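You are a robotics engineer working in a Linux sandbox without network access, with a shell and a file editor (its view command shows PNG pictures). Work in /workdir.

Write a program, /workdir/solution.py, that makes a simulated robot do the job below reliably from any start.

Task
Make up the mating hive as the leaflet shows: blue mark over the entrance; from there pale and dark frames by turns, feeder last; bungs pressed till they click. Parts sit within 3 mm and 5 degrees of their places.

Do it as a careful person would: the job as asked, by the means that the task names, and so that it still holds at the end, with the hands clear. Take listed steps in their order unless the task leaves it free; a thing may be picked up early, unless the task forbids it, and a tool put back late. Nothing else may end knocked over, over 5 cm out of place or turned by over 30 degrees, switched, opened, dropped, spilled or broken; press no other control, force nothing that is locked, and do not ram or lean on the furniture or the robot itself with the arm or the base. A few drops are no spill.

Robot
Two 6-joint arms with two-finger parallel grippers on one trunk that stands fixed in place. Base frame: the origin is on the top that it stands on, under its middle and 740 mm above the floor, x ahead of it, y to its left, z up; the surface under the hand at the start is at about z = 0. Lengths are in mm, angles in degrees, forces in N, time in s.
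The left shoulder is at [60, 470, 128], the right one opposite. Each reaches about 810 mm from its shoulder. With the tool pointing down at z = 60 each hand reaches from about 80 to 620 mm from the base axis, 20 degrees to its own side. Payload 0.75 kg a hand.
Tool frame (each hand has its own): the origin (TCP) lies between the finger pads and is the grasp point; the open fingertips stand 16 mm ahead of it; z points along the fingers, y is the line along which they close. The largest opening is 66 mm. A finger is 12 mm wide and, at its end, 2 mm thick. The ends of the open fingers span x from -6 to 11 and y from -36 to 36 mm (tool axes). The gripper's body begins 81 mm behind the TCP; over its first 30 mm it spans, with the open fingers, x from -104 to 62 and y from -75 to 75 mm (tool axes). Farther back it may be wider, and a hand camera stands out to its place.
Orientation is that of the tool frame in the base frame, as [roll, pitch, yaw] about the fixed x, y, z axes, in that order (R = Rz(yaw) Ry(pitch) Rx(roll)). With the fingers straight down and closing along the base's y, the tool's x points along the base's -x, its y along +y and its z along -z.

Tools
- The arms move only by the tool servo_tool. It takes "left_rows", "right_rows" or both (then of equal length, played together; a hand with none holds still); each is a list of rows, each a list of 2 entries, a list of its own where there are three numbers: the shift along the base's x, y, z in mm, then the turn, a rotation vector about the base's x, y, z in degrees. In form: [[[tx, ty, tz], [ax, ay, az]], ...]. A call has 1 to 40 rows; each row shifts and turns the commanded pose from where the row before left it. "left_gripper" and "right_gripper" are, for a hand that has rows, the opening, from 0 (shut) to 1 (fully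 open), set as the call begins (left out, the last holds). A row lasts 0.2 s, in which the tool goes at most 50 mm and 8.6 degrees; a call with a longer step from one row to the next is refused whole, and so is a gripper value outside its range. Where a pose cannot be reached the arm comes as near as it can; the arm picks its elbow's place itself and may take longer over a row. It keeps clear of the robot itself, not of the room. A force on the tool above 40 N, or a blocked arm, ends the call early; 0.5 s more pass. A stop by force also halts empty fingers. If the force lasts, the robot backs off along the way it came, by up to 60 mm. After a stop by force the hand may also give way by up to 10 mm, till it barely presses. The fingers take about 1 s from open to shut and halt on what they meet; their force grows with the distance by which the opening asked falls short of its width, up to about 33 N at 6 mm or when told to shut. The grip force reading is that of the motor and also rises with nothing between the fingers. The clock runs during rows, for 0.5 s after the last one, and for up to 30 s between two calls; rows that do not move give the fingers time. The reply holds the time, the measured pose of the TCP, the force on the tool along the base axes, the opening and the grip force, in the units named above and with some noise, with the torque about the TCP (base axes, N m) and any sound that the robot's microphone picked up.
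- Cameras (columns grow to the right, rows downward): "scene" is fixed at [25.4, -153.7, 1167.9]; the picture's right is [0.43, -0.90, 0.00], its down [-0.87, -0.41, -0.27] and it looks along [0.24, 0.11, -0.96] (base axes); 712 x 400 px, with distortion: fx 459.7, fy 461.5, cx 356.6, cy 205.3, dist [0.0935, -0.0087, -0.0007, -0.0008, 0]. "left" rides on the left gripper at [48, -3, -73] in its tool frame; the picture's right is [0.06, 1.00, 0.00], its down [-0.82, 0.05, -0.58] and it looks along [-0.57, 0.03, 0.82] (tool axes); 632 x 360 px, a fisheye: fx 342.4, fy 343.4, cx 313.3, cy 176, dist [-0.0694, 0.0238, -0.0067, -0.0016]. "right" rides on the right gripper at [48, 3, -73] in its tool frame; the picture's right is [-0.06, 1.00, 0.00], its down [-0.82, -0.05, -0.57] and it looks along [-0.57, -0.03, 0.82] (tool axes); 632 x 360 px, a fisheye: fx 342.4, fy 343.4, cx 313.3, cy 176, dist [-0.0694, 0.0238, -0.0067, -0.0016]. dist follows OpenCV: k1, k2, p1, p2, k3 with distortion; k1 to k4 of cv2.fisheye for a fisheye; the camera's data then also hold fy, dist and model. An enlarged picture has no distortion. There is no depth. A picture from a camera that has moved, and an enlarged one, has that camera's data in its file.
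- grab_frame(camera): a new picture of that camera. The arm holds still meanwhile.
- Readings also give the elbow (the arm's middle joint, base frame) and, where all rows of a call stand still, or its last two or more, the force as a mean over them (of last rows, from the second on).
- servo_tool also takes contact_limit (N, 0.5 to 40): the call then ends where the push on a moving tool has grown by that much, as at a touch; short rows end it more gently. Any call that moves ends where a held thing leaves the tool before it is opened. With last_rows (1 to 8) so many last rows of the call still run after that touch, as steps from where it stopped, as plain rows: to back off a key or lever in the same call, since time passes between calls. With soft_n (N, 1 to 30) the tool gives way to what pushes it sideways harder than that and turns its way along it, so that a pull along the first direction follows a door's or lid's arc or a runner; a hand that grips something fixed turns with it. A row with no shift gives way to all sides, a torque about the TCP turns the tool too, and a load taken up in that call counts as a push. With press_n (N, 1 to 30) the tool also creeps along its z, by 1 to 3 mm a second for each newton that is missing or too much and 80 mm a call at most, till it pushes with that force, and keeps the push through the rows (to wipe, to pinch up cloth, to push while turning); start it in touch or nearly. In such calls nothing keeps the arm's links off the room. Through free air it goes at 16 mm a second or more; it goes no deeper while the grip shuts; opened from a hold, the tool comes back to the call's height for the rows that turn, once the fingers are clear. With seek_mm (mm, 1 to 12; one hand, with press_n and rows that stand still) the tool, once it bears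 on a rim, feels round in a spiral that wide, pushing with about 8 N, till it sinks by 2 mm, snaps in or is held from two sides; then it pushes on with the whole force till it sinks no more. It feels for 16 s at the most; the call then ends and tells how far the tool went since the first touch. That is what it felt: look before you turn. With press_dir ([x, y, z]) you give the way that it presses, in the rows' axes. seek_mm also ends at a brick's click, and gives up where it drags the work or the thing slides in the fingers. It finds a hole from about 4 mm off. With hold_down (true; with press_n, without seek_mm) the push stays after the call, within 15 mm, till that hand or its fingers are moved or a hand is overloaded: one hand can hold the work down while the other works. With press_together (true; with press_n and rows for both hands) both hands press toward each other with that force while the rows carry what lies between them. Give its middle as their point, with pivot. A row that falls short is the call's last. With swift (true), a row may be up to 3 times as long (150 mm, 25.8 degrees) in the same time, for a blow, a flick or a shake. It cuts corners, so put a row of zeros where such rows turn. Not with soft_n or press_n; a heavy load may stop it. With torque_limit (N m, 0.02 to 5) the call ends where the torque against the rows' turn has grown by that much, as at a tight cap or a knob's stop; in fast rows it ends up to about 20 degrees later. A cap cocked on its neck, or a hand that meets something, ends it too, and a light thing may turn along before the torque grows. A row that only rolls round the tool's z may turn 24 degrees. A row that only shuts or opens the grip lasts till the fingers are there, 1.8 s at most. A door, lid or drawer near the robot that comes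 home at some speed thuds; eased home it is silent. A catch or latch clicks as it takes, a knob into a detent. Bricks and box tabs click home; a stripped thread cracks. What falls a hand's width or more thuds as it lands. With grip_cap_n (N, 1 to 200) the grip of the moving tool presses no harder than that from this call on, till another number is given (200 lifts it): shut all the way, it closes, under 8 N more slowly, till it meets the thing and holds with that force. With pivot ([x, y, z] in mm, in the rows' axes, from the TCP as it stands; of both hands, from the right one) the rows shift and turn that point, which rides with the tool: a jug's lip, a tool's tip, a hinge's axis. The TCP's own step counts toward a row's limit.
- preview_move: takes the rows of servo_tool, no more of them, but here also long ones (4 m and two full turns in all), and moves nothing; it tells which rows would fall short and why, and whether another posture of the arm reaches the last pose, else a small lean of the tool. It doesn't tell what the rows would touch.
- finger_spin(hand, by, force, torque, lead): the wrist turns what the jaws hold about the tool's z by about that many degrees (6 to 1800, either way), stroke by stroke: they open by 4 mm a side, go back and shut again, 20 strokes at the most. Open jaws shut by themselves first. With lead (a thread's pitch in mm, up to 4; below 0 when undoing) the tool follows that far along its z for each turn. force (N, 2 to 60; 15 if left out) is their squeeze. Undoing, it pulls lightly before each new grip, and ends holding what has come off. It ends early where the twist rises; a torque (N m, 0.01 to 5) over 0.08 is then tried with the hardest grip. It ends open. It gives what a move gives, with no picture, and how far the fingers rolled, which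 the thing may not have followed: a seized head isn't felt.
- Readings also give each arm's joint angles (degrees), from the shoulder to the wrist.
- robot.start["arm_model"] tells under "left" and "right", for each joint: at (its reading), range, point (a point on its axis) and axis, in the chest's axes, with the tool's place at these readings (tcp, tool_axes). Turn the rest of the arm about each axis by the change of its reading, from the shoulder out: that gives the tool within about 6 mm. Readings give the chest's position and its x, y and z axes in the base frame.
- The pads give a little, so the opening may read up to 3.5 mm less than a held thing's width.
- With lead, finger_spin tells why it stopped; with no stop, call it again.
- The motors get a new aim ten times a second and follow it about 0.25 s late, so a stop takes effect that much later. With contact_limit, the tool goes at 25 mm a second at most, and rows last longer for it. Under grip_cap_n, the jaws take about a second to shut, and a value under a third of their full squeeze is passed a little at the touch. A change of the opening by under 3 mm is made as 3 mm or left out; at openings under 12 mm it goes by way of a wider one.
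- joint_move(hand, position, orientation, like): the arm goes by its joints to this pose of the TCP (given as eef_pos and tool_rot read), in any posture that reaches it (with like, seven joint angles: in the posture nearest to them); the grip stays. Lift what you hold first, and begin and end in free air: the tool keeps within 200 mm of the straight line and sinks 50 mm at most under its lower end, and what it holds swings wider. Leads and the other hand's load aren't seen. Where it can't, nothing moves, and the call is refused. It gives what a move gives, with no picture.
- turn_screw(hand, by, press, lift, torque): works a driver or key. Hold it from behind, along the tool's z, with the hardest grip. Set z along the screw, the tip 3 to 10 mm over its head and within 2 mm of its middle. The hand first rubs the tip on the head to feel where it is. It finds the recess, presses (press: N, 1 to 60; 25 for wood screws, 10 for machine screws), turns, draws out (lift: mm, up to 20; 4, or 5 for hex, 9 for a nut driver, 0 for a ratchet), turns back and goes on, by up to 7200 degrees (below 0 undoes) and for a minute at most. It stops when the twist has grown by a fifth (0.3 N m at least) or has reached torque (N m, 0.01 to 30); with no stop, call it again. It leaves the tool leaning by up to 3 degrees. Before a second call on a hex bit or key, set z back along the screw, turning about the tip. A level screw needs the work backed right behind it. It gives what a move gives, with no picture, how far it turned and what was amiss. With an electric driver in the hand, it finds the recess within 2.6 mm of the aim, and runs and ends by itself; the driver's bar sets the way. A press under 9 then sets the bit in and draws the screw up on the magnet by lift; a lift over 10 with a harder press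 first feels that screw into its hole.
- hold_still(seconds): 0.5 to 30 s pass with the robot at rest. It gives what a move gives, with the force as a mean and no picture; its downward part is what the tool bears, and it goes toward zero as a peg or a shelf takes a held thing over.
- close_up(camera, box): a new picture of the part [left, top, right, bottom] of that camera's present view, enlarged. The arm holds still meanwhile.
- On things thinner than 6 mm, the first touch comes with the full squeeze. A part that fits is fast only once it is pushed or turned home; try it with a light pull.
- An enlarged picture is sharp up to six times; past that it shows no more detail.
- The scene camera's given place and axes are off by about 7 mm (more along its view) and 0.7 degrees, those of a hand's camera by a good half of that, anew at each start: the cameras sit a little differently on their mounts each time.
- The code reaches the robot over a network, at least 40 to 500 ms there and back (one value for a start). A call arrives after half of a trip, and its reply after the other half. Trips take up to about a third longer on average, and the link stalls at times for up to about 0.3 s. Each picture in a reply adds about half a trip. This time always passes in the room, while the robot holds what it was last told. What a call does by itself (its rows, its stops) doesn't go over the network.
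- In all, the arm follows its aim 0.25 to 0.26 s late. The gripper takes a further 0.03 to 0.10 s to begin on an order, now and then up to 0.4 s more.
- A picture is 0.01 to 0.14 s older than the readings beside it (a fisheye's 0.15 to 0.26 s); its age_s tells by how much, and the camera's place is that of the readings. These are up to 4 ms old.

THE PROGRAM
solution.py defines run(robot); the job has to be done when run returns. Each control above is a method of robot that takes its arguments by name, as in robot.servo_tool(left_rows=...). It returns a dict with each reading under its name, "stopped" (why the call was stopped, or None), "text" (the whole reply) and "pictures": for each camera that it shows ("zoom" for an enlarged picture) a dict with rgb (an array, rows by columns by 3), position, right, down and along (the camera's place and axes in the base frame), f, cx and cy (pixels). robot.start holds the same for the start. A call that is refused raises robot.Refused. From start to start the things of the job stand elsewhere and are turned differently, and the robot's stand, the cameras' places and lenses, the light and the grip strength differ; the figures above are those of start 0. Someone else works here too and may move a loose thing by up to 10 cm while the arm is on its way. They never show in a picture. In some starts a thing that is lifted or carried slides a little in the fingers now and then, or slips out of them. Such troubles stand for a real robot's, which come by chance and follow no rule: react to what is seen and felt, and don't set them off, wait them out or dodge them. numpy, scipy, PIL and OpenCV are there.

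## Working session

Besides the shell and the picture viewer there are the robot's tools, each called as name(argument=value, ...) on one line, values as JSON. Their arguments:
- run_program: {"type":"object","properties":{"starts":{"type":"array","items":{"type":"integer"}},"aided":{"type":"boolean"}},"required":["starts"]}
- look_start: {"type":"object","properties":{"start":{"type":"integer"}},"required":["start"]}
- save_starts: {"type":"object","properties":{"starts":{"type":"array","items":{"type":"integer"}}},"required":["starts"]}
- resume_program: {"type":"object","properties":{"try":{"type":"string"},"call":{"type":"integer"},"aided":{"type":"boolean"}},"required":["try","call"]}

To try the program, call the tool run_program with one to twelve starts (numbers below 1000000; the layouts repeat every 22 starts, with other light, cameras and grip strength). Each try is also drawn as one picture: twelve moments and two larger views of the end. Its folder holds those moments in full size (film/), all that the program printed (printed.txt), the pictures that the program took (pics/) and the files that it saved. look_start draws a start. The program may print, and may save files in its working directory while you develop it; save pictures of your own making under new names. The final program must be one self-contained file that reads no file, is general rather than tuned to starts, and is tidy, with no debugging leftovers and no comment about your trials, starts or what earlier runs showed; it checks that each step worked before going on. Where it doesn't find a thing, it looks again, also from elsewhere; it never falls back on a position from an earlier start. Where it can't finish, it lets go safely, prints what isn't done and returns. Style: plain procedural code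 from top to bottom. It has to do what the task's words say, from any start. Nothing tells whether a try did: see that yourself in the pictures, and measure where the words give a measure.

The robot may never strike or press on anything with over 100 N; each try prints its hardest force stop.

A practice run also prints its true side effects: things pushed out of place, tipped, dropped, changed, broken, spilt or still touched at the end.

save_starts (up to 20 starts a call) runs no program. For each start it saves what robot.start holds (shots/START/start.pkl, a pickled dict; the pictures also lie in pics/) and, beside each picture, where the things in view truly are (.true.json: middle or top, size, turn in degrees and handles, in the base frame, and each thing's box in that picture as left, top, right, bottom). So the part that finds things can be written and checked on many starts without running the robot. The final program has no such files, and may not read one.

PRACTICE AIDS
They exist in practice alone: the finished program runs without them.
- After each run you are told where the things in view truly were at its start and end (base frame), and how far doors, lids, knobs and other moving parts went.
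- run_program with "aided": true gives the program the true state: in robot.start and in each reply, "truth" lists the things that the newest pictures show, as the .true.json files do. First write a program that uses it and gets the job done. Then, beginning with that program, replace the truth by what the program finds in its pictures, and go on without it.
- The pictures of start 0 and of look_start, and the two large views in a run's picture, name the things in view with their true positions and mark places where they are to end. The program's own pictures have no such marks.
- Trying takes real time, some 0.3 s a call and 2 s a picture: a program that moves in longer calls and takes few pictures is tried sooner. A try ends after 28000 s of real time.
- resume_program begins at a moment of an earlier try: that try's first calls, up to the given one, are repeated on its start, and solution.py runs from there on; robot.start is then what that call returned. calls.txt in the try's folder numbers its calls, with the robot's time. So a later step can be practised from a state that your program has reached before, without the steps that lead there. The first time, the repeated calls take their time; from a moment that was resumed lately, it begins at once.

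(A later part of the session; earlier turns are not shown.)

View /workdir/v/s046.jpg

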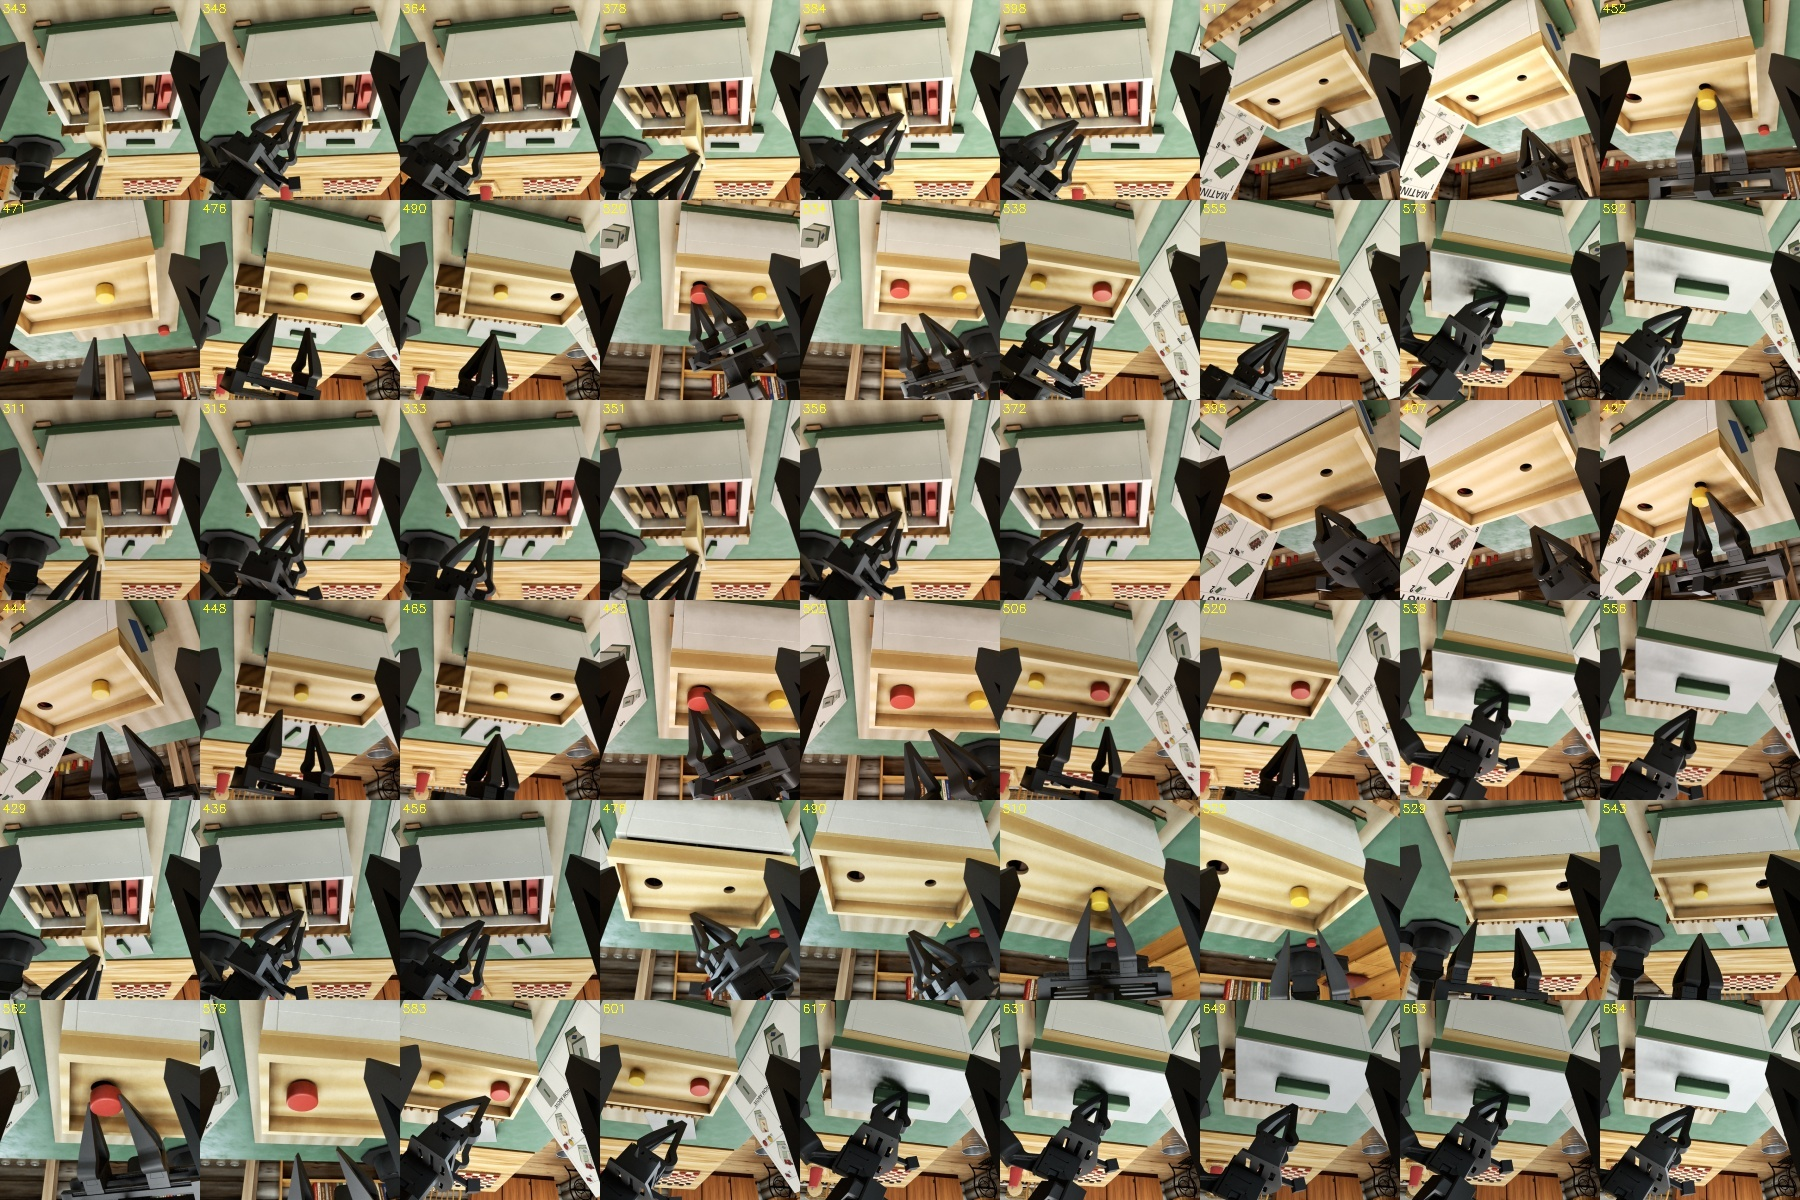

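```bash
cd /workdir && cat src/e_parts.py src/i_survey.py
```

```text
# ---------------------------------------------------------------------------
# The kit. A part's origin is under the middle of its footprint, and its -x end is the entrance's.
# ---------------------------------------------------------------------------

RACK_Y, RACK_SLOTS, HIVE_SLOTS = -175.0, np.arange(-126, 127, 42.0), np.arange(-78, 79, 26.0)

RACK_WALLS = [side + (0, RACK_Y, 0) for side in mirrored([box(-145, 145, 53, 63, 9, 73.5)], "y")]
BOARD, RACK = shape([box(-160, 160, -440, 440, 0, 9)] + RACK_WALLS, pitch=7), shape(RACK_WALLS, pitch=20)
FLOOR = shape([box(-119, 119, -65, 65, 0, 12), box(107, 119, -53, 53, 12, 26)] + mirrored(
    [box(-94, 119, 53, 65, 12, 26), box(-93.5, -88.5, 41, 53, 12, 21)]
    + [box(x - 6.1, x + 6.1, 40.3, 52.5, 12, 30.8) for x in (-68.3, 100.3)]
    + [box(x - 6.1, x + 6.1, 40.3, 52.5, 30.8, 37, 2.4) for x in (-68.3, 100.3)], "y"))
BLOCK = shape([box(-6, 6, -52, 52, 7, 14)] + mirrored([box(-6, 6, 12, 52, 0, 7)], "y"), pitch=2.5)
BODY = shape(mirrored([box(91, 103, -65, 65, 0, 100)], "x") + mirrored(
    [box(-91, 91, 53, 65, 0, 73), box(-91, 91, 60, 65, 73, 100)]
    + [box(x + 9.7, x + 16.3, 53, 60, 73, 82.5, 1.5) for x in HIVE_SLOTS[:-1]], "y"))
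FRAME, FEEDER = (shape([box(-8.85, 8.85, -59, 59, 61, 69.6), box(-5.7, 5.7, -15.6, 15.6, 69.6, 85), box(-half, half, -48, 48, 2, 61)], pitch=4)
                 for half in (6.9, 8.8))
COVER = shape([box(-103, 103, -65, 65, 7, 13)] + mirrored([box(95, 103, -65, 65, 13, 35)], "x") + mirrored([box(-95, 95, 57, 65, 13, 35)], "y")
              + mirrored([box(80, 83, 50, 53, 0, 7)], "xy"), rings=[(62, 0, 13, 11.7), (-40, 0, 13, 7.8)])
ROOF_HANDLE = box(-44.5, 44.5, -9.5, 9.5, 25, 46)
ROOF = dict(shape([box(-111.5, 111.5, -73.5, 73.5, 0, 25, 0.8), ROOF_HANDLE]), planes=planes_of(
    [box(-111, 111, -73, 73, 21, 25), ROOF_HANDLE] + mirrored([box(106, 111, -73, 73, 0, 21)], "x") + mirrored([box(-106, 106, 68, 73, 0, 21)], "y")))
BIG_BUNG = shape([], drums=[(11.5, 0, 6), (15.8, 6, 21.6)])
SMALL_BUNG = shape([], drums=[(7.5, 0, 6), (11.8, 6, 21.6)])

# What the hands keep clear of besides: the table, the leaflet behind the board, the camera's mast and the arms' feet.
TABLE = shape([box(-400, 1000, -900, 900, -50, 0)], pitch=900)
LEAFLET_ROOM = shape([box(172, 420, -330, 330, 0, 275, (95, 95, 0, 0))], pitch=25)
MAST = shape([box(-60, 90, -75, 75, 0, 30), box(-30, 70, -45, 45, 30, 700)], pitch=25)
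ARM_FOOT = shape([], drums=[(104, 0, 30), (80, 30, 100), (60, 100, 170)])

# The arm's links, each in its own axes.
UPPER_ARM_LINK = shape([box(-30, 30, -35, 35, 0, 300), box(0, 90, -40, 40, 265, 335)], pitch=20)
FOREARM_LINK = shape([box(-30, 30, -35, 35, 0, 300)], pitch=20)
PALM = shape([box(-26, 40, -76, 76, -106, -80), box(20, 72, -16, 16, -102, -66), box(-105, -20, -25, 25, -145, -100),
              box(-40, 40, -40, 40, -235, -106)], pitch=10)
FINGERTIP = np.array([1.2, 0, 18.6])


@cache
def fingers(width):
    """Both fingers, this far open."""
    y = width / 2
    return shape(mirrored([box(-16, 15, y, y + 16, -18, 18.6, (12, 8.6, 0, 14.4)), box(-28, 28, y, y + 27, -50, -18, (12, 13, 0, 11)),
                           box(-28, 28, y, y + 27, -80, -50)], "y"), pitch=4)


def finger_outline():
    """The edges by which the fully open fingers stand out in their own camera's picture."""
    corners = np.array(mirrored([box(-15.65, 14.1, 35.95, 48.9, -18.4, 18.65, (11.75, 7.95, -2.9, 14.3))], "y"))
    starts, ends = corners[:, [0, 2, 4]].reshape(-1, 1, 3), corners[:, [4, 6, 5]].reshape(-1, 1, 3)
    points = starts + np.linspace(0.05, 0.95, 14)[:, None] * (ends - starts)
    speck = shape([box(-1, 1, -1, 1, -200, -199)])
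    return dict(speck, points=points.reshape(-1, 3), ways=np.broadcast_to(unit(ends - starts), points.shape).reshape(-1, 3))


def pinches(width, points, turn, leans, bite, cost=0.0):
    """Ways to hold a part: the hand's pose in the part's axes, the width between the fingers, and a cost."""
    turns = [turn @ hand_turn(0, lean) for lean in leans]
    return [(pose(point - way @ (FINGERTIP - (0, 0, bite)), way), width, cost) for point in np.array(points, float) for way in turns]


def frame_grasps(thickness):
    """By the handle's ends, from above or from a side; or else across the frame, anywhere round its edge."""
    grasps = pinches(31.6, [(0, 0, 79)], UPRIGHT, np.arange(-135, 136, 5), 5)
    grasps += pinches(31.6, [(0, 0, 78), (0, 0, 80)], UPRIGHT, (-108, -100, -90, 90, 100, 108), 0, 3)
    for width, y, z, outward in ((11.4, 0, 79, 0), (17.7, 53, 65, 50), (thickness, 42, 32, 90), (thickness, 42, 8, 135), (thickness, 0, 7, 180)):
        for side in (-1, 1) if y else (1,):
            grasps += pinches(width, [(0, side * y, z)], ACROSS, np.arange(-80, 81, 10) - side * outward, 4.5, 6)
    return grasps


def bung_grasps(width):
    """Across the head, from any side; or else end to end."""
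    return (pinches(width, [(0, 0, 16)], UPRIGHT, ALL_ROUND, 4.5) + pinches(width, [(0, 0, 11.5)], UPRIGHT, ALL_ROUND, 3, 1.5)
            + pinches(21.6, [(0, 0, 10.8)], spin("x", 90), (0, 10, 20), 3, 3))


def kind(form, grasps, likenesses, rests, lift, mouth, stands=None, rolls=()):
    """A kind of part. It looks the same in so many turns about z, and lies in the turns of rests, mostly in the first two.
    To be taken anew it is set down in those, or in the stands. lift frees it from its place, and mouth is the height
    over its seat at which it may first touch. Close to a wall it may be taken askew by the rolls."""
    middle, alike = (form["low"] + form["high"]) / 2, [pose(turn=spin("z", 360 * i / likenesses)) for i in range(likenesses)]
    askew = [like @ pose(middle + (0, 0, abs(roll) / 7.5), spin("y", roll)) @ pose(-middle) for roll in rolls for like in alike]
    return SimpleNamespace(form=form, grasps=grasps, lift=lift, mouth=mouth, rests=rests, stands=stands or rests[:2], middle=middle,
                           likenesses=np.array(alike), takings=np.array(alike + askew))


UPRIGHT, ACROSS, BACK = np.eye(3), spin("z", 90), spin("z", 180)
LEANS, ALL_ROUND = np.arange(-45, 46, 5), np.r_[np.arange(-180, 180, 10), -135, -45, 45, 135]
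KINDS = {
    "floor": kind(FLOOR, [], 1, [UPRIGHT], 0, 0),
    "block": kind(BLOCK, pinches(12, [(0, 0, 8)], ACROSS, ALL_ROUND, 4.5) + pinches(12, [(0, -25, 8), (0, 25, 8)], ACROSS, ALL_ROUND, 4.5, 1.5)
                  + pinches(14, [(0, -25, 7), (0, 25, 7)], spin("y", 90) @ ACROSS, ALL_ROUND, 1.5, 1.5),
                  2, [UPRIGHT, spin("x", 90), spin("y", 90), spin("y", -90), spin("x", 180)], 40, 16, rolls=(-15, -10, 10, 15)),
    "body": kind(BODY, sum((pinches(5, [(0, -62.5, 92), (0, 62.5, 92)], turn, LEANS, 11) + pinches(12, [(-97, 0, 85), (97, 0, 85)], turn @ ACROSS, LEANS, 15, 1.5)
                            for turn in (UPRIGHT, BACK)), []), 1, [UPRIGHT], 25, 11),
    **{name: kind(form, frame_grasps(thickness), 2, [UPRIGHT, spin("y", 90), spin("y", -90)], 97, 27, stands=[UPRIGHT, spin("x", 79)])
       for name, form, thickness in (("frame", FRAME, 13.8), ("feeder", FEEDER, 17.6))},
    "cover": kind(COVER, sum((pinches(8, [(0, -61, 26)], turn, LEANS, 8) + pinches(8, [(0, 61, 26)], turn, LEANS, 8)
                              + pinches(8, [(-99, 0, 26), (99, 0, 26)], turn @ ACROSS, LEANS, 8, 1.0) for turn in (UPRIGHT, BACK)), []), 1, [UPRIGHT], 22, 8),
    **{name: kind(form, bung_grasps(width), 12, [UPRIGHT, spin("y", 90), spin("y", 180)], 30, 8)
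       for name, form, width in (("big bung", BIG_BUNG, 32), ("small bung", SMALL_BUNG, 24))},
    "roof": kind(ROOF, pinches(19, [(0, 0, 37)], UPRIGHT, LEANS, 8), 2, [UPRIGHT], 36, 21),
}

# The leaflet's steps in their order: each part's kind and colour, what it sits on, and where.
STEPS = {
    "entrance block": ("block", "pale", "floor", (-80.5, 0, 12)),
    "body": ("body", "white", "floor", (16, 0, 26.5)),
    "feeder": ("feeder", "pink", "body", (HIVE_SLOTS[6], 0, 12)),
    **{f"dark frame {i + 1}": ("frame", "brown", "body", (x, 0, 12)) for i, x in enumerate(HIVE_SLOTS[1:6:2])},
    **{f"pale frame {i + 1}": ("frame", "pale", "body", (x, 0, 12)) for i, x in enumerate(HIVE_SLOTS[0:6:2])},
    "inner cover": ("cover", "pale", "body", (0, 0, 93)),
    "yellow bung": ("small bung", "yellow", "inner cover", (-40, 0, 7)),
    "red bung": ("big bung", "red", "inner cover", (62, 0, 7)),
    "roof": ("roof", "white", "body", (0, 0, 108.2)),
}


# ---------------------------------------------------------------------------
# Finding the things.
# ---------------------------------------------------------------------------

WORK_AREA = box(30, 630, -630, 630, 0, 110)


def stitched(pictures):
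    """One picture from several enlargements of the same camera's view."""
    f = pictures[0]["f"]
    corners = np.array([[(np.array(corner) - (p["cx"], p["cy"])) * f / p["f"] for corner in ((0, 0), p["rgb"].shape[1::-1])] for p in pictures])
    centre, size = -corners.min((0, 1)), np.ptp(corners, axis=(0, 1)).astype(int)
    total = 0
    for picture in pictures:
        scale = f / picture["f"]
        inside = cv2.distanceTransform(np.pad(np.ones(np.subtract(picture["rgb"].shape[:2], 2), np.uint8), 1), cv2.DIST_L1, 3)[..., None]
        warp = np.c_[scale * np.eye(2), centre - scale * np.array([picture["cx"], picture["cy"]])]
        total = total + cv2.warpAffine(np.dstack([picture["rgb"] * inside, inside]), warp, tuple(size))
    return dict(pictures[0], rgb=total[..., :3] / np.maximum(total[..., 3:], 1e-6), cx=centre[0], cy=centre[1])


def scene_view(job):
    """A new, enlarged picture of the work area from the scene camera."""
    lens = job.scene_lens
    pixels = to_pixels(lens, carry(inverse(lens["given"]), WORK_AREA))
    low, high = np.clip([pixels.min(0), pixels.max(0)], 0, lens["size"])
    zoom = np.clip(1.05 * np.linalg.norm(lens["given"][:3, 3] - WORK_AREA.mean(0)) / lens["f"], 1.5, 5)
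    tile = np.minimum(lens["size"] / zoom, high - low)
    corners = product(*map(np.linspace, low, high - tile, np.ceil((high - low - 10) / (tile - 10)).astype(int)))
    pictures = [job.robot.close_up(camera="scene", box=[int(x) for x in np.r_[corner, corner + tile]])["pictures"]["zoom"] for corner in corners]
    return screen_arms(job, dict(make_view(stitched(pictures)), arm=None), job.scene_camera)


def camera_of(job, view):
    """The pose of a view's camera, found from the firm things. The view's colours are then balanced on the board's top."""
    if "camera" not in view:
        fitted = look(job, [view])[0]["at"]
        view["camera"] = camera_item(job, view)["at"] if view["arm"] else fitted
        points = carry(job.things["board"].at, list(product(range(-150, 151, 20), range(-430, 431, 20), [9.5])))
        pixels, shown = in_sight(view, view["camera"], points, known(job))
        source = view["arm"].hand if view["arm"] else "scene"
        if shown.sum() > 40:
            job.balances[source] = (BOARD_COLOUR / np.maximum(np.median(sample(view["rgb"], pixels[shown]), 0), 40)).astype(np.float32)
        view["balance"] = job.balances.get(source, view["balance"])
    return view["camera"]


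def colouring_of(view, camera, thing, others=()):
    """Where the thing's colour is near in a view, except on those of the other things that have much the same colour."""
    likeness = cv2.blur(tint(view, thing.colour), (3, 3))
    for other in others:
        if other is not thing and (other.colour == thing.colour or {other.colour, thing.colour} in ({"white", "pale"}, {"red", "pink"})):
            for corners in carry(inverse(camera) @ other.at, other.form["corners"]).reshape(-1, 8, 3):
                if corners[:, 2].min() > 20:
                    cv2.fillConvexPoly(likeness, cv2.convexHull(to_pixels(view, corners).astype(np.int32)), 0)
    return cv2.dilate(likeness, np.ones((9, 9), np.uint8))


def spots_near(job, thing, radius):
    """A grid of places in the work area, within the radius of where the thing was, each on top of whatever is there."""
    low, size = WORK_AREA.min(0)[:2], np.ptp(WORK_AREA, axis=0)[:2].astype(int)
    heights = np.zeros(size[::-1], np.float32)
    solids = [solid for form, at in obstacles(job, but=[thing.name]) for solid in carry(at, form["corners"]).reshape(-1, 8, 3)]
    for solid in sorted(solids, key=lambda solid: solid[:, 2].max()):
        cv2.fillConvexPoly(heights, cv2.convexHull((solid[:, :2] - low).astype(np.int32)), solid[:, 2].max())
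    step = 8 if np.ptp(thing.form["corners"], axis=0).max() > 150 else 5 if radius > 200 else 3
    rows, columns = np.mgrid[:size[1]:step, :size[0]:step].reshape(2, -1)
    spots = np.c_[columns + low[0], rows + low[1], heights[rows, columns]]
    middle = np.zeros(3) if thing.at is None else carry(thing.at, thing.kind.middle)
    return spots[(np.linalg.norm(spots[:, :2] - middle[:2], axis=1) < radius) & (spots[:, 2] < 168)]


def top_edges(form, turn):
    """About 40 points and directions on the edges that show from anywhere above a shape so turned; short sides get more than their share."""
    eyes = [turn.T @ eye for eye in product((-3000, 3000), (-3000, 3000), [7000])]
    kept = np.flatnonzero(~np.any([hidden(eye, form["points"], [(form, np.eye(4))]) for eye in eyes], axis=0))
    shares = np.cumsum(((form["ways"][kept] @ form["ways"][kept].T) ** 2).sum(1) ** -0.6)
    kept = kept[np.searchsorted(shares, np.linspace(0, shares[-1], 40, endpoint=False))]
    return form["points"][kept], form["ways"][kept]


def likely_poses(view, camera, part, colouring, spots, keep):
    """The poses, resting on the spots, in which a part's top edges best meet edges of its colour; the likeliest first."""
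    layers, choices = nearness(view, 5) * colouring, []
    lifted = carry(inverse(camera), spots + (0, 0, part.middle[2]))
    size = 2 * int(np.ptp(part.form["corners"], axis=0).max() * view["f"] / np.median(np.abs(lifted[:, 2])) / 3) + 1
    spots = spots[(lifted[:, 2] > 20) & (sample(cv2.blur(colouring, (size, size)), to_pixels(view, lifted)) > 0.1)]
    for rest in part.rests[:2] if len(spots) else ():
        points, ways = top_edges(part.form, rest)
        yaws = range(0, 180, 5) if np.ptp(points @ rest[:2].T, axis=0).max() > 40 else [0] if rest is UPRIGHT else range(0, 180, 20)
        stances = np.array([rest_on(part, np.zeros(3), spin("z", yaw) @ rest) for yaw in yaws])
        poses, values = np.tile(np.eye(4), (len(spots), 1, 1)), []
        for stance in stances:
            poses[:] = stance
            poses[:, :3, 3] += spots
            values.append(rewards(view, inverse(camera) @ poses, points, ways, layers).mean(1))
        stance_of, value = np.argmax(values, 0), np.max(values, 0)
        for _ in range(keep):
            best = value.argmax()
            choices.append((value[best], shifted(stances[stance_of[best]], spots[best])))
            value[np.linalg.norm(spots - spots[best], axis=1) < 25] = -1
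    choices.sort(key=lambda choice: -choice[0])
    return [at for value, at in choices if value > max(0.08, 0.5 * choices[0][0])]


def plainness(view, camera, form, at, screens, colouring):
    """The share of a shape's edges that a view shows with its colour, in the directions in which it shows the fewest and the most."""
    points, ways = outline(view, camera, form, at, screens)
    if len(points) < 0.15 * len(form["points"]):
        return 0, 0
    pixels, normals = traces(view, inverse(camera) @ at, points, ways)
    offsets, merits = find_edges(view, pixels, normals, 2)
    shown = (merits * np.exp(-0.5 * (offsets / 1.5) ** 2)).max(1) * sample(colouring, pixels)
    return eigvalsh((normals.T * shown) @ normals, normals.T @ normals + 2 * np.eye(2))


def credibility(view, camera, thing, at, screens):
    """Less than 1 where other things would largely hide a thing, or where the picture hasn't its colour within its outline."""
    points = carry(at, thing.form["points"])
    share = 1 - hidden(camera[:3, 3], points[~hidden(camera[:3, 3], points, [(thing.form, at)])], screens).mean()
    solids = thing.form["corners"].reshape(-1, 8, 3)
    pixels, shown = in_sight(view, camera, carry(at, (2 * solids.mean(1, keepdims=True) + solids).reshape(-1, 3) / 3), screens)
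    colour = sample(tint(view, thing.colour), pixels[shown]).sum() / max(shown.sum(), 1)
    return min(share / 0.65, 1) ** 2 * min(colour / 0.25, 1)


def standing_out(view, camera, bung, at, colouring):
    """How much more of a bung's colour there is on it than around it."""
    middle, circle = carry(inverse(camera) @ at, bung.kind.middle), bung.form["high"][0] * spin("z", np.arange(0, 360, 20))[:, 0]
    on, around = (sample(colouring, to_pixels(view, middle + share * circle)).mean() for share in (0.4, 2.2))
    return max(on - around, 0)


def other_ways_up(part, at):
    """This pose and the others in which a part would fill about the same room."""
    middle, size, options = pose(part.middle), np.ptp(part.form["corners"], axis=0), [at]
    for turn in Rotation.create_group("I" if part.form["drums"] else "O").as_matrix():
        option = at @ middle @ pose(turn=turn) @ inverse(middle)
        if part.form["drums"]:
            new = all(option[:3, 2] @ other[:3, 2] < 0.95 for other in options)
        else:
            new = np.abs(np.abs(turn) @ size - size).max() < 11 and all(gap(option, turned_like(part, other, option))[1] > 20 for other in options)
        options += [option] if new else []
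    return options


def ground_under(job, points, margin):
    """The height of the table or, for points at least the margin within its edge, of the board."""
    return 9 * (np.abs(carry(inverse(job.things["board"].at), points)[:, :2]) < (160 - margin, 440 - margin)).all(1)


def levelled(job, part, at):
    """The pose turned about its middle, so that the part would lie firmly on the table, on the board or across its edge."""
    middle = pose(carry(at, part.middle))
    for _ in range(2):
        points = carry(at, part.form["hull"])
        x, y, z = (points - middle[:3, 3]).T
        lowest = linprog([1, 0, 0], -np.c_[np.ones(len(x)), y, -x], z - ground_under(job, points, 2), bounds=[(None, None), (-0.3, 0.3), (-0.3, 0.3)])
        at = nudged(middle, np.r_[0, 0, 0, lowest.x[1:], 0]) @ inverse(middle) @ at
    return at


def above_ground(job, view, part, at):
    """The pose drawn toward the camera, which can hardly tell distances, until the part isn't sunk into the table or the board."""
    toward = view["camera"][:3, 3] - carry(at, part.middle)
    points = carry(at, part.form["hull"])
    sunk = (ground_under(job, points, 5) - points[:, 2]).max()
    return shifted(at, toward / toward[2] * max(sunk - 1, 0))


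def fit_resting(job, view, thing, guess):
    """Fits a thing to a view, from a guess; lying firmly, unless it clearly leans."""
    part, form = thing.kind, thing.form
    tilt, yaw = (20, 20) if form["drums"] else (5, 3)
    items = {0: item(view["camera"]), **{name: item(other.at, None, other.form, False) for name, other in job.things.items()}}
    items[thing.name] = free = item(guess, doubt_of(guess, (5, 5, 3), (tilt, tilt, yaw), pose(carry(guess, part.middle))), form)
    best_fit([(view, 0)], items, thing.name, [guess] + search([(view, 0)], items, thing.name, 600, 1), (8, 5, 3, 2))
    if free["score"] < 0.25:
        return free
    starts = [levelled(job, part, at) for at in (free["at"], guess)]
    items[thing.name] = level = item(starts[0], doubt_of(starts[0], (4, 4, 2), (0.3, 0.3, yaw), pose(carry(starts[0], part.middle))), form)
    best_fit([(view, 0)], items, thing.name, starts, (5, 3, 2))
    return level if level["score"] > free["score"] - 0.1 else free


def plainest(job, view, thing, radius):
    """The best fit of a resting thing to a view, within the radius of where it was, and how plain it is.

    It is plainer where it is expected, and less plain where it looks small or was once seen in error."""
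    camera, part, screens = camera_of(job, view), thing.kind, known(job, but=[thing.name])
    even_in_shade, unclaimed = np.minimum(0.25 + 2.5 * colouring_of(view, camera, thing), 1), colouring_of(view, camera, thing, job.things.values())
    expected = [] if thing.at is None else [thing.at]
    expected += [at for at in free_slots(job, thing, rack_slots(job)) if thing.at is None or 3 < gap(at, thing.at)[0] < radius]

    def judged(guess):
        result = fit_resting(job, view, thing, guess)
        middle = carry(result["at"], part.middle)
        as_expected = any(np.linalg.norm(middle - carry(at, part.middle)) < 9 for at in expected)
        fewest, most = plainness(view, camera, thing.form, result["at"], screens, even_in_shade if as_expected else unclaimed)
        vivid = standing_out(view, camera, thing, result["at"], unclaimed) if thing.form["drums"] else 0
        plain = (fewest + 0.35 * most * as_expected + 0.25 * vivid) / max(1, np.linalg.norm(middle - camera[:3, 3]) / view["f"]) ** 0.6
        plain *= 1 if as_expected else credibility(view, camera, thing, result["at"], screens) * min(result["score"] / 0.45, 1)
        plain *= 0.65 ** sum(np.linalg.norm(middle - place) < 20 for place in thing.false_places)
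        return dict(result, plain=plain * (apart([(thing.form, result["at"])], screens + [(TABLE, np.eye(4))], 0) > -10))

    guesses = expected + likely_poses(view, camera, part, unclaimed, spots_near(job, thing, radius), 4)
    best = max(map(judged, guesses), key=lambda result: result["plain"], default={"plain": 0})
    if best["plain"] < 0.1:
        return best
    results = [best] + [judged(at) for at in other_ways_up(part, best["at"])[1:]
                        if thing.form["drums"] or any(at[2, :3] @ rest[2] > 0.6 for rest in part.rests)]
    way_up = max(results, key=lambda result: (result["score"] - 0.22) * result["count"] * (result["plain"] > 0.5 * best["plain"]))
    return dict(way_up, plain=best["plain"])


def enter(job, views, thing, at, fallen=False):
    """Enters a thing among the known ones. The body stays the way round that it was, unless the views show its mark."""
    turned_round = thing.form is BODY and thing.at is not None and gap(at, thing.at)[1] > 90
    thing.at, thing.fallen, job.things[thing.name] = at @ pose(turn=BACK if turned_round else UPRIGHT), fallen, thing
    for view in views if thing.form is BODY else ():
        read_mark(job, view, thing)


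def locate(job, view, thing, radius, least):
    """Enters a thing among the known ones if a view shows it at least that plainly."""
    best = plainest(job, view, thing, radius)
    if best["plain"] >= least:
        enter(job, [view], thing, above_ground(job, view, thing.kind, best["at"]))
    return best["plain"] >= least


def read_mark(job, view, body):
    """Turns the body's pose so that its blue mark is at -x, if the view shows either end."""
    camera, patch = camera_of(job, view), np.array(list(product([-104], (-8, 0, 8), (46, 52, 58))))
    ends = [body.at, body.at @ pose(turn=BACK)]
    for end, other_end in (ends, ends[::-1]):
        pixels, shown = in_sight(view, camera, carry(end, patch), known(job))
        if shown.all() and unit(carry(inverse(end), camera[:3, 3]) - patch[4])[0] < -0.15:
            colour = np.median(sample(view["rgb"] * view["balance"], pixels), 0)
            blue, white = colour[2] > 1.3 * colour[0] + 5, colour[2] < 1.1 * colour[0] and colour.sum() > 280
            if blue or (white and not job.mark_seen):
                body.at, job.mark_seen = end if blue else other_end, True


def rack_slots(job):
    return [job.things["board"].at @ pose((x, RACK_Y, 12.5)) for x in RACK_SLOTS]


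def hive_slots(job):
    return [job.things["body"].at @ pose((x, 0, 12)) for x in HIVE_SLOTS if job.parts["body"].firm]


def free_slots(job, thing, slots):
    """Those of the slots in which no other frame hangs. Parts that don't hang have none."""
    taken = [other.at for other in job.things.values() if other.hangs and other is not thing]
    return [at for at in slots if thing.hangs and all(gap(at, other)[0] > 12 for other in taken)]


def new_thing(name, part, colour):
    return SimpleNamespace(name=name, kind=KINDS.get(part), form=KINDS[part].form if part else BOARD, colour=colour,
                           hangs=part in ("frame", "feeder"), at=None, home=None, done=False, firm=False, fallen=False,
                           aside=False, false_places=[], setbacks=[], tries=0)


def find_board(job, view):
    """Finds the floor and the board under it. All places are reckoned from them, so they also fix the scene camera's pose."""
    floor, board, given = new_thing("floor", "floor", "green"), new_thing("board", None, None), view["given"]
    for guess in likely_poses(view, given, floor.kind, colouring_of(view, given, floor), spots_near(job, floor, 2000), 4):
        outcomes = []
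        for at in (guess, guess @ pose(turn=BACK)):
            items = {"floor": item(at @ pose((-0.7, 0, 9)), None, FLOOR), "board": item(at, None, BOARD),
                     0: item(given, doubt_of(given, (10, 10, 10), (0.8, 0.8, 2), at)),
                     **{("frame", x): item(at @ pose((x, RACK_Y, 12.5)), None, FRAME) for x in RACK_SLOTS}}
            outcomes.append((best_fit([(view, 0)], items, 0, search([(view, 0)], items, 0, 4000), (8, 5, 3, 2)), items))
        items = max(outcomes, key=lambda outcome: outcome[0])[1]
        if min(items[0]["score"], items["floor"]["score"]) > 0.35 and items["floor"]["count"] > 200:
            seen_from = inverse(items["board"]["at"]) @ items[0]["at"]
            apparent = given @ inverse(seen_from)
            ray = apparent[:3, 3] - given[:3, 3]
            board.at = pose(apparent[:3, 3] - 0.7 * ray * apparent[2, 3] / ray[2], spin("z", yaw_of(apparent)))
            board.at[2, 3] = 0
            floor.at, job.scene_camera, board.firm, floor.firm = board.at @ pose((-0.7, 0, 9)), board.at @ seen_from, True, True
            job.things.update(board=board, floor=floor)
            return True
    return False


def read_rack(job, view):
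    """Tells the frames in the rack apart, if the view shows them all: the feeder is the reddest, and the pale ones are the brightest."""
    camera, hung = camera_of(job, view), rack_slots(job)
    bar = [(0, y, 70) for y in (-45, -35, -25, 25, 35, 45)] + [(0, y, 85.5) for y in (-8, 0, 8)]
    sights = [in_sight(view, camera, carry(at, bar), [(FRAME, other) for other in hung]) for at in hung]
    if min(shown.sum() for _, shown in sights) < 5:
        return
    red, green, blue = np.log([np.median(sample(view["rgb"] * view["balance"], pixels[shown]), 0) + 1 for pixels, shown in sights]).T
    redness = red - 2 * green + blue
    darkest_first = [slot for slot in np.argsort(green) if slot != redness.argmax()]
    steps = np.diff(green[darkest_first])
    if np.diff(np.sort(redness))[-1] > 0.06 and steps.argmax() == 2 and steps[2] > 0.1 and (red - blue).min() > 0:
        frames = [thing for thing in job.parts.values() if thing.hangs]
        for thing, slot in zip(frames, [redness.argmax(), *sorted(darkest_first[:3]), *sorted(darkest_first[3:])]):
            thing.at, job.things[thing.name] = hung[slot], thing
```

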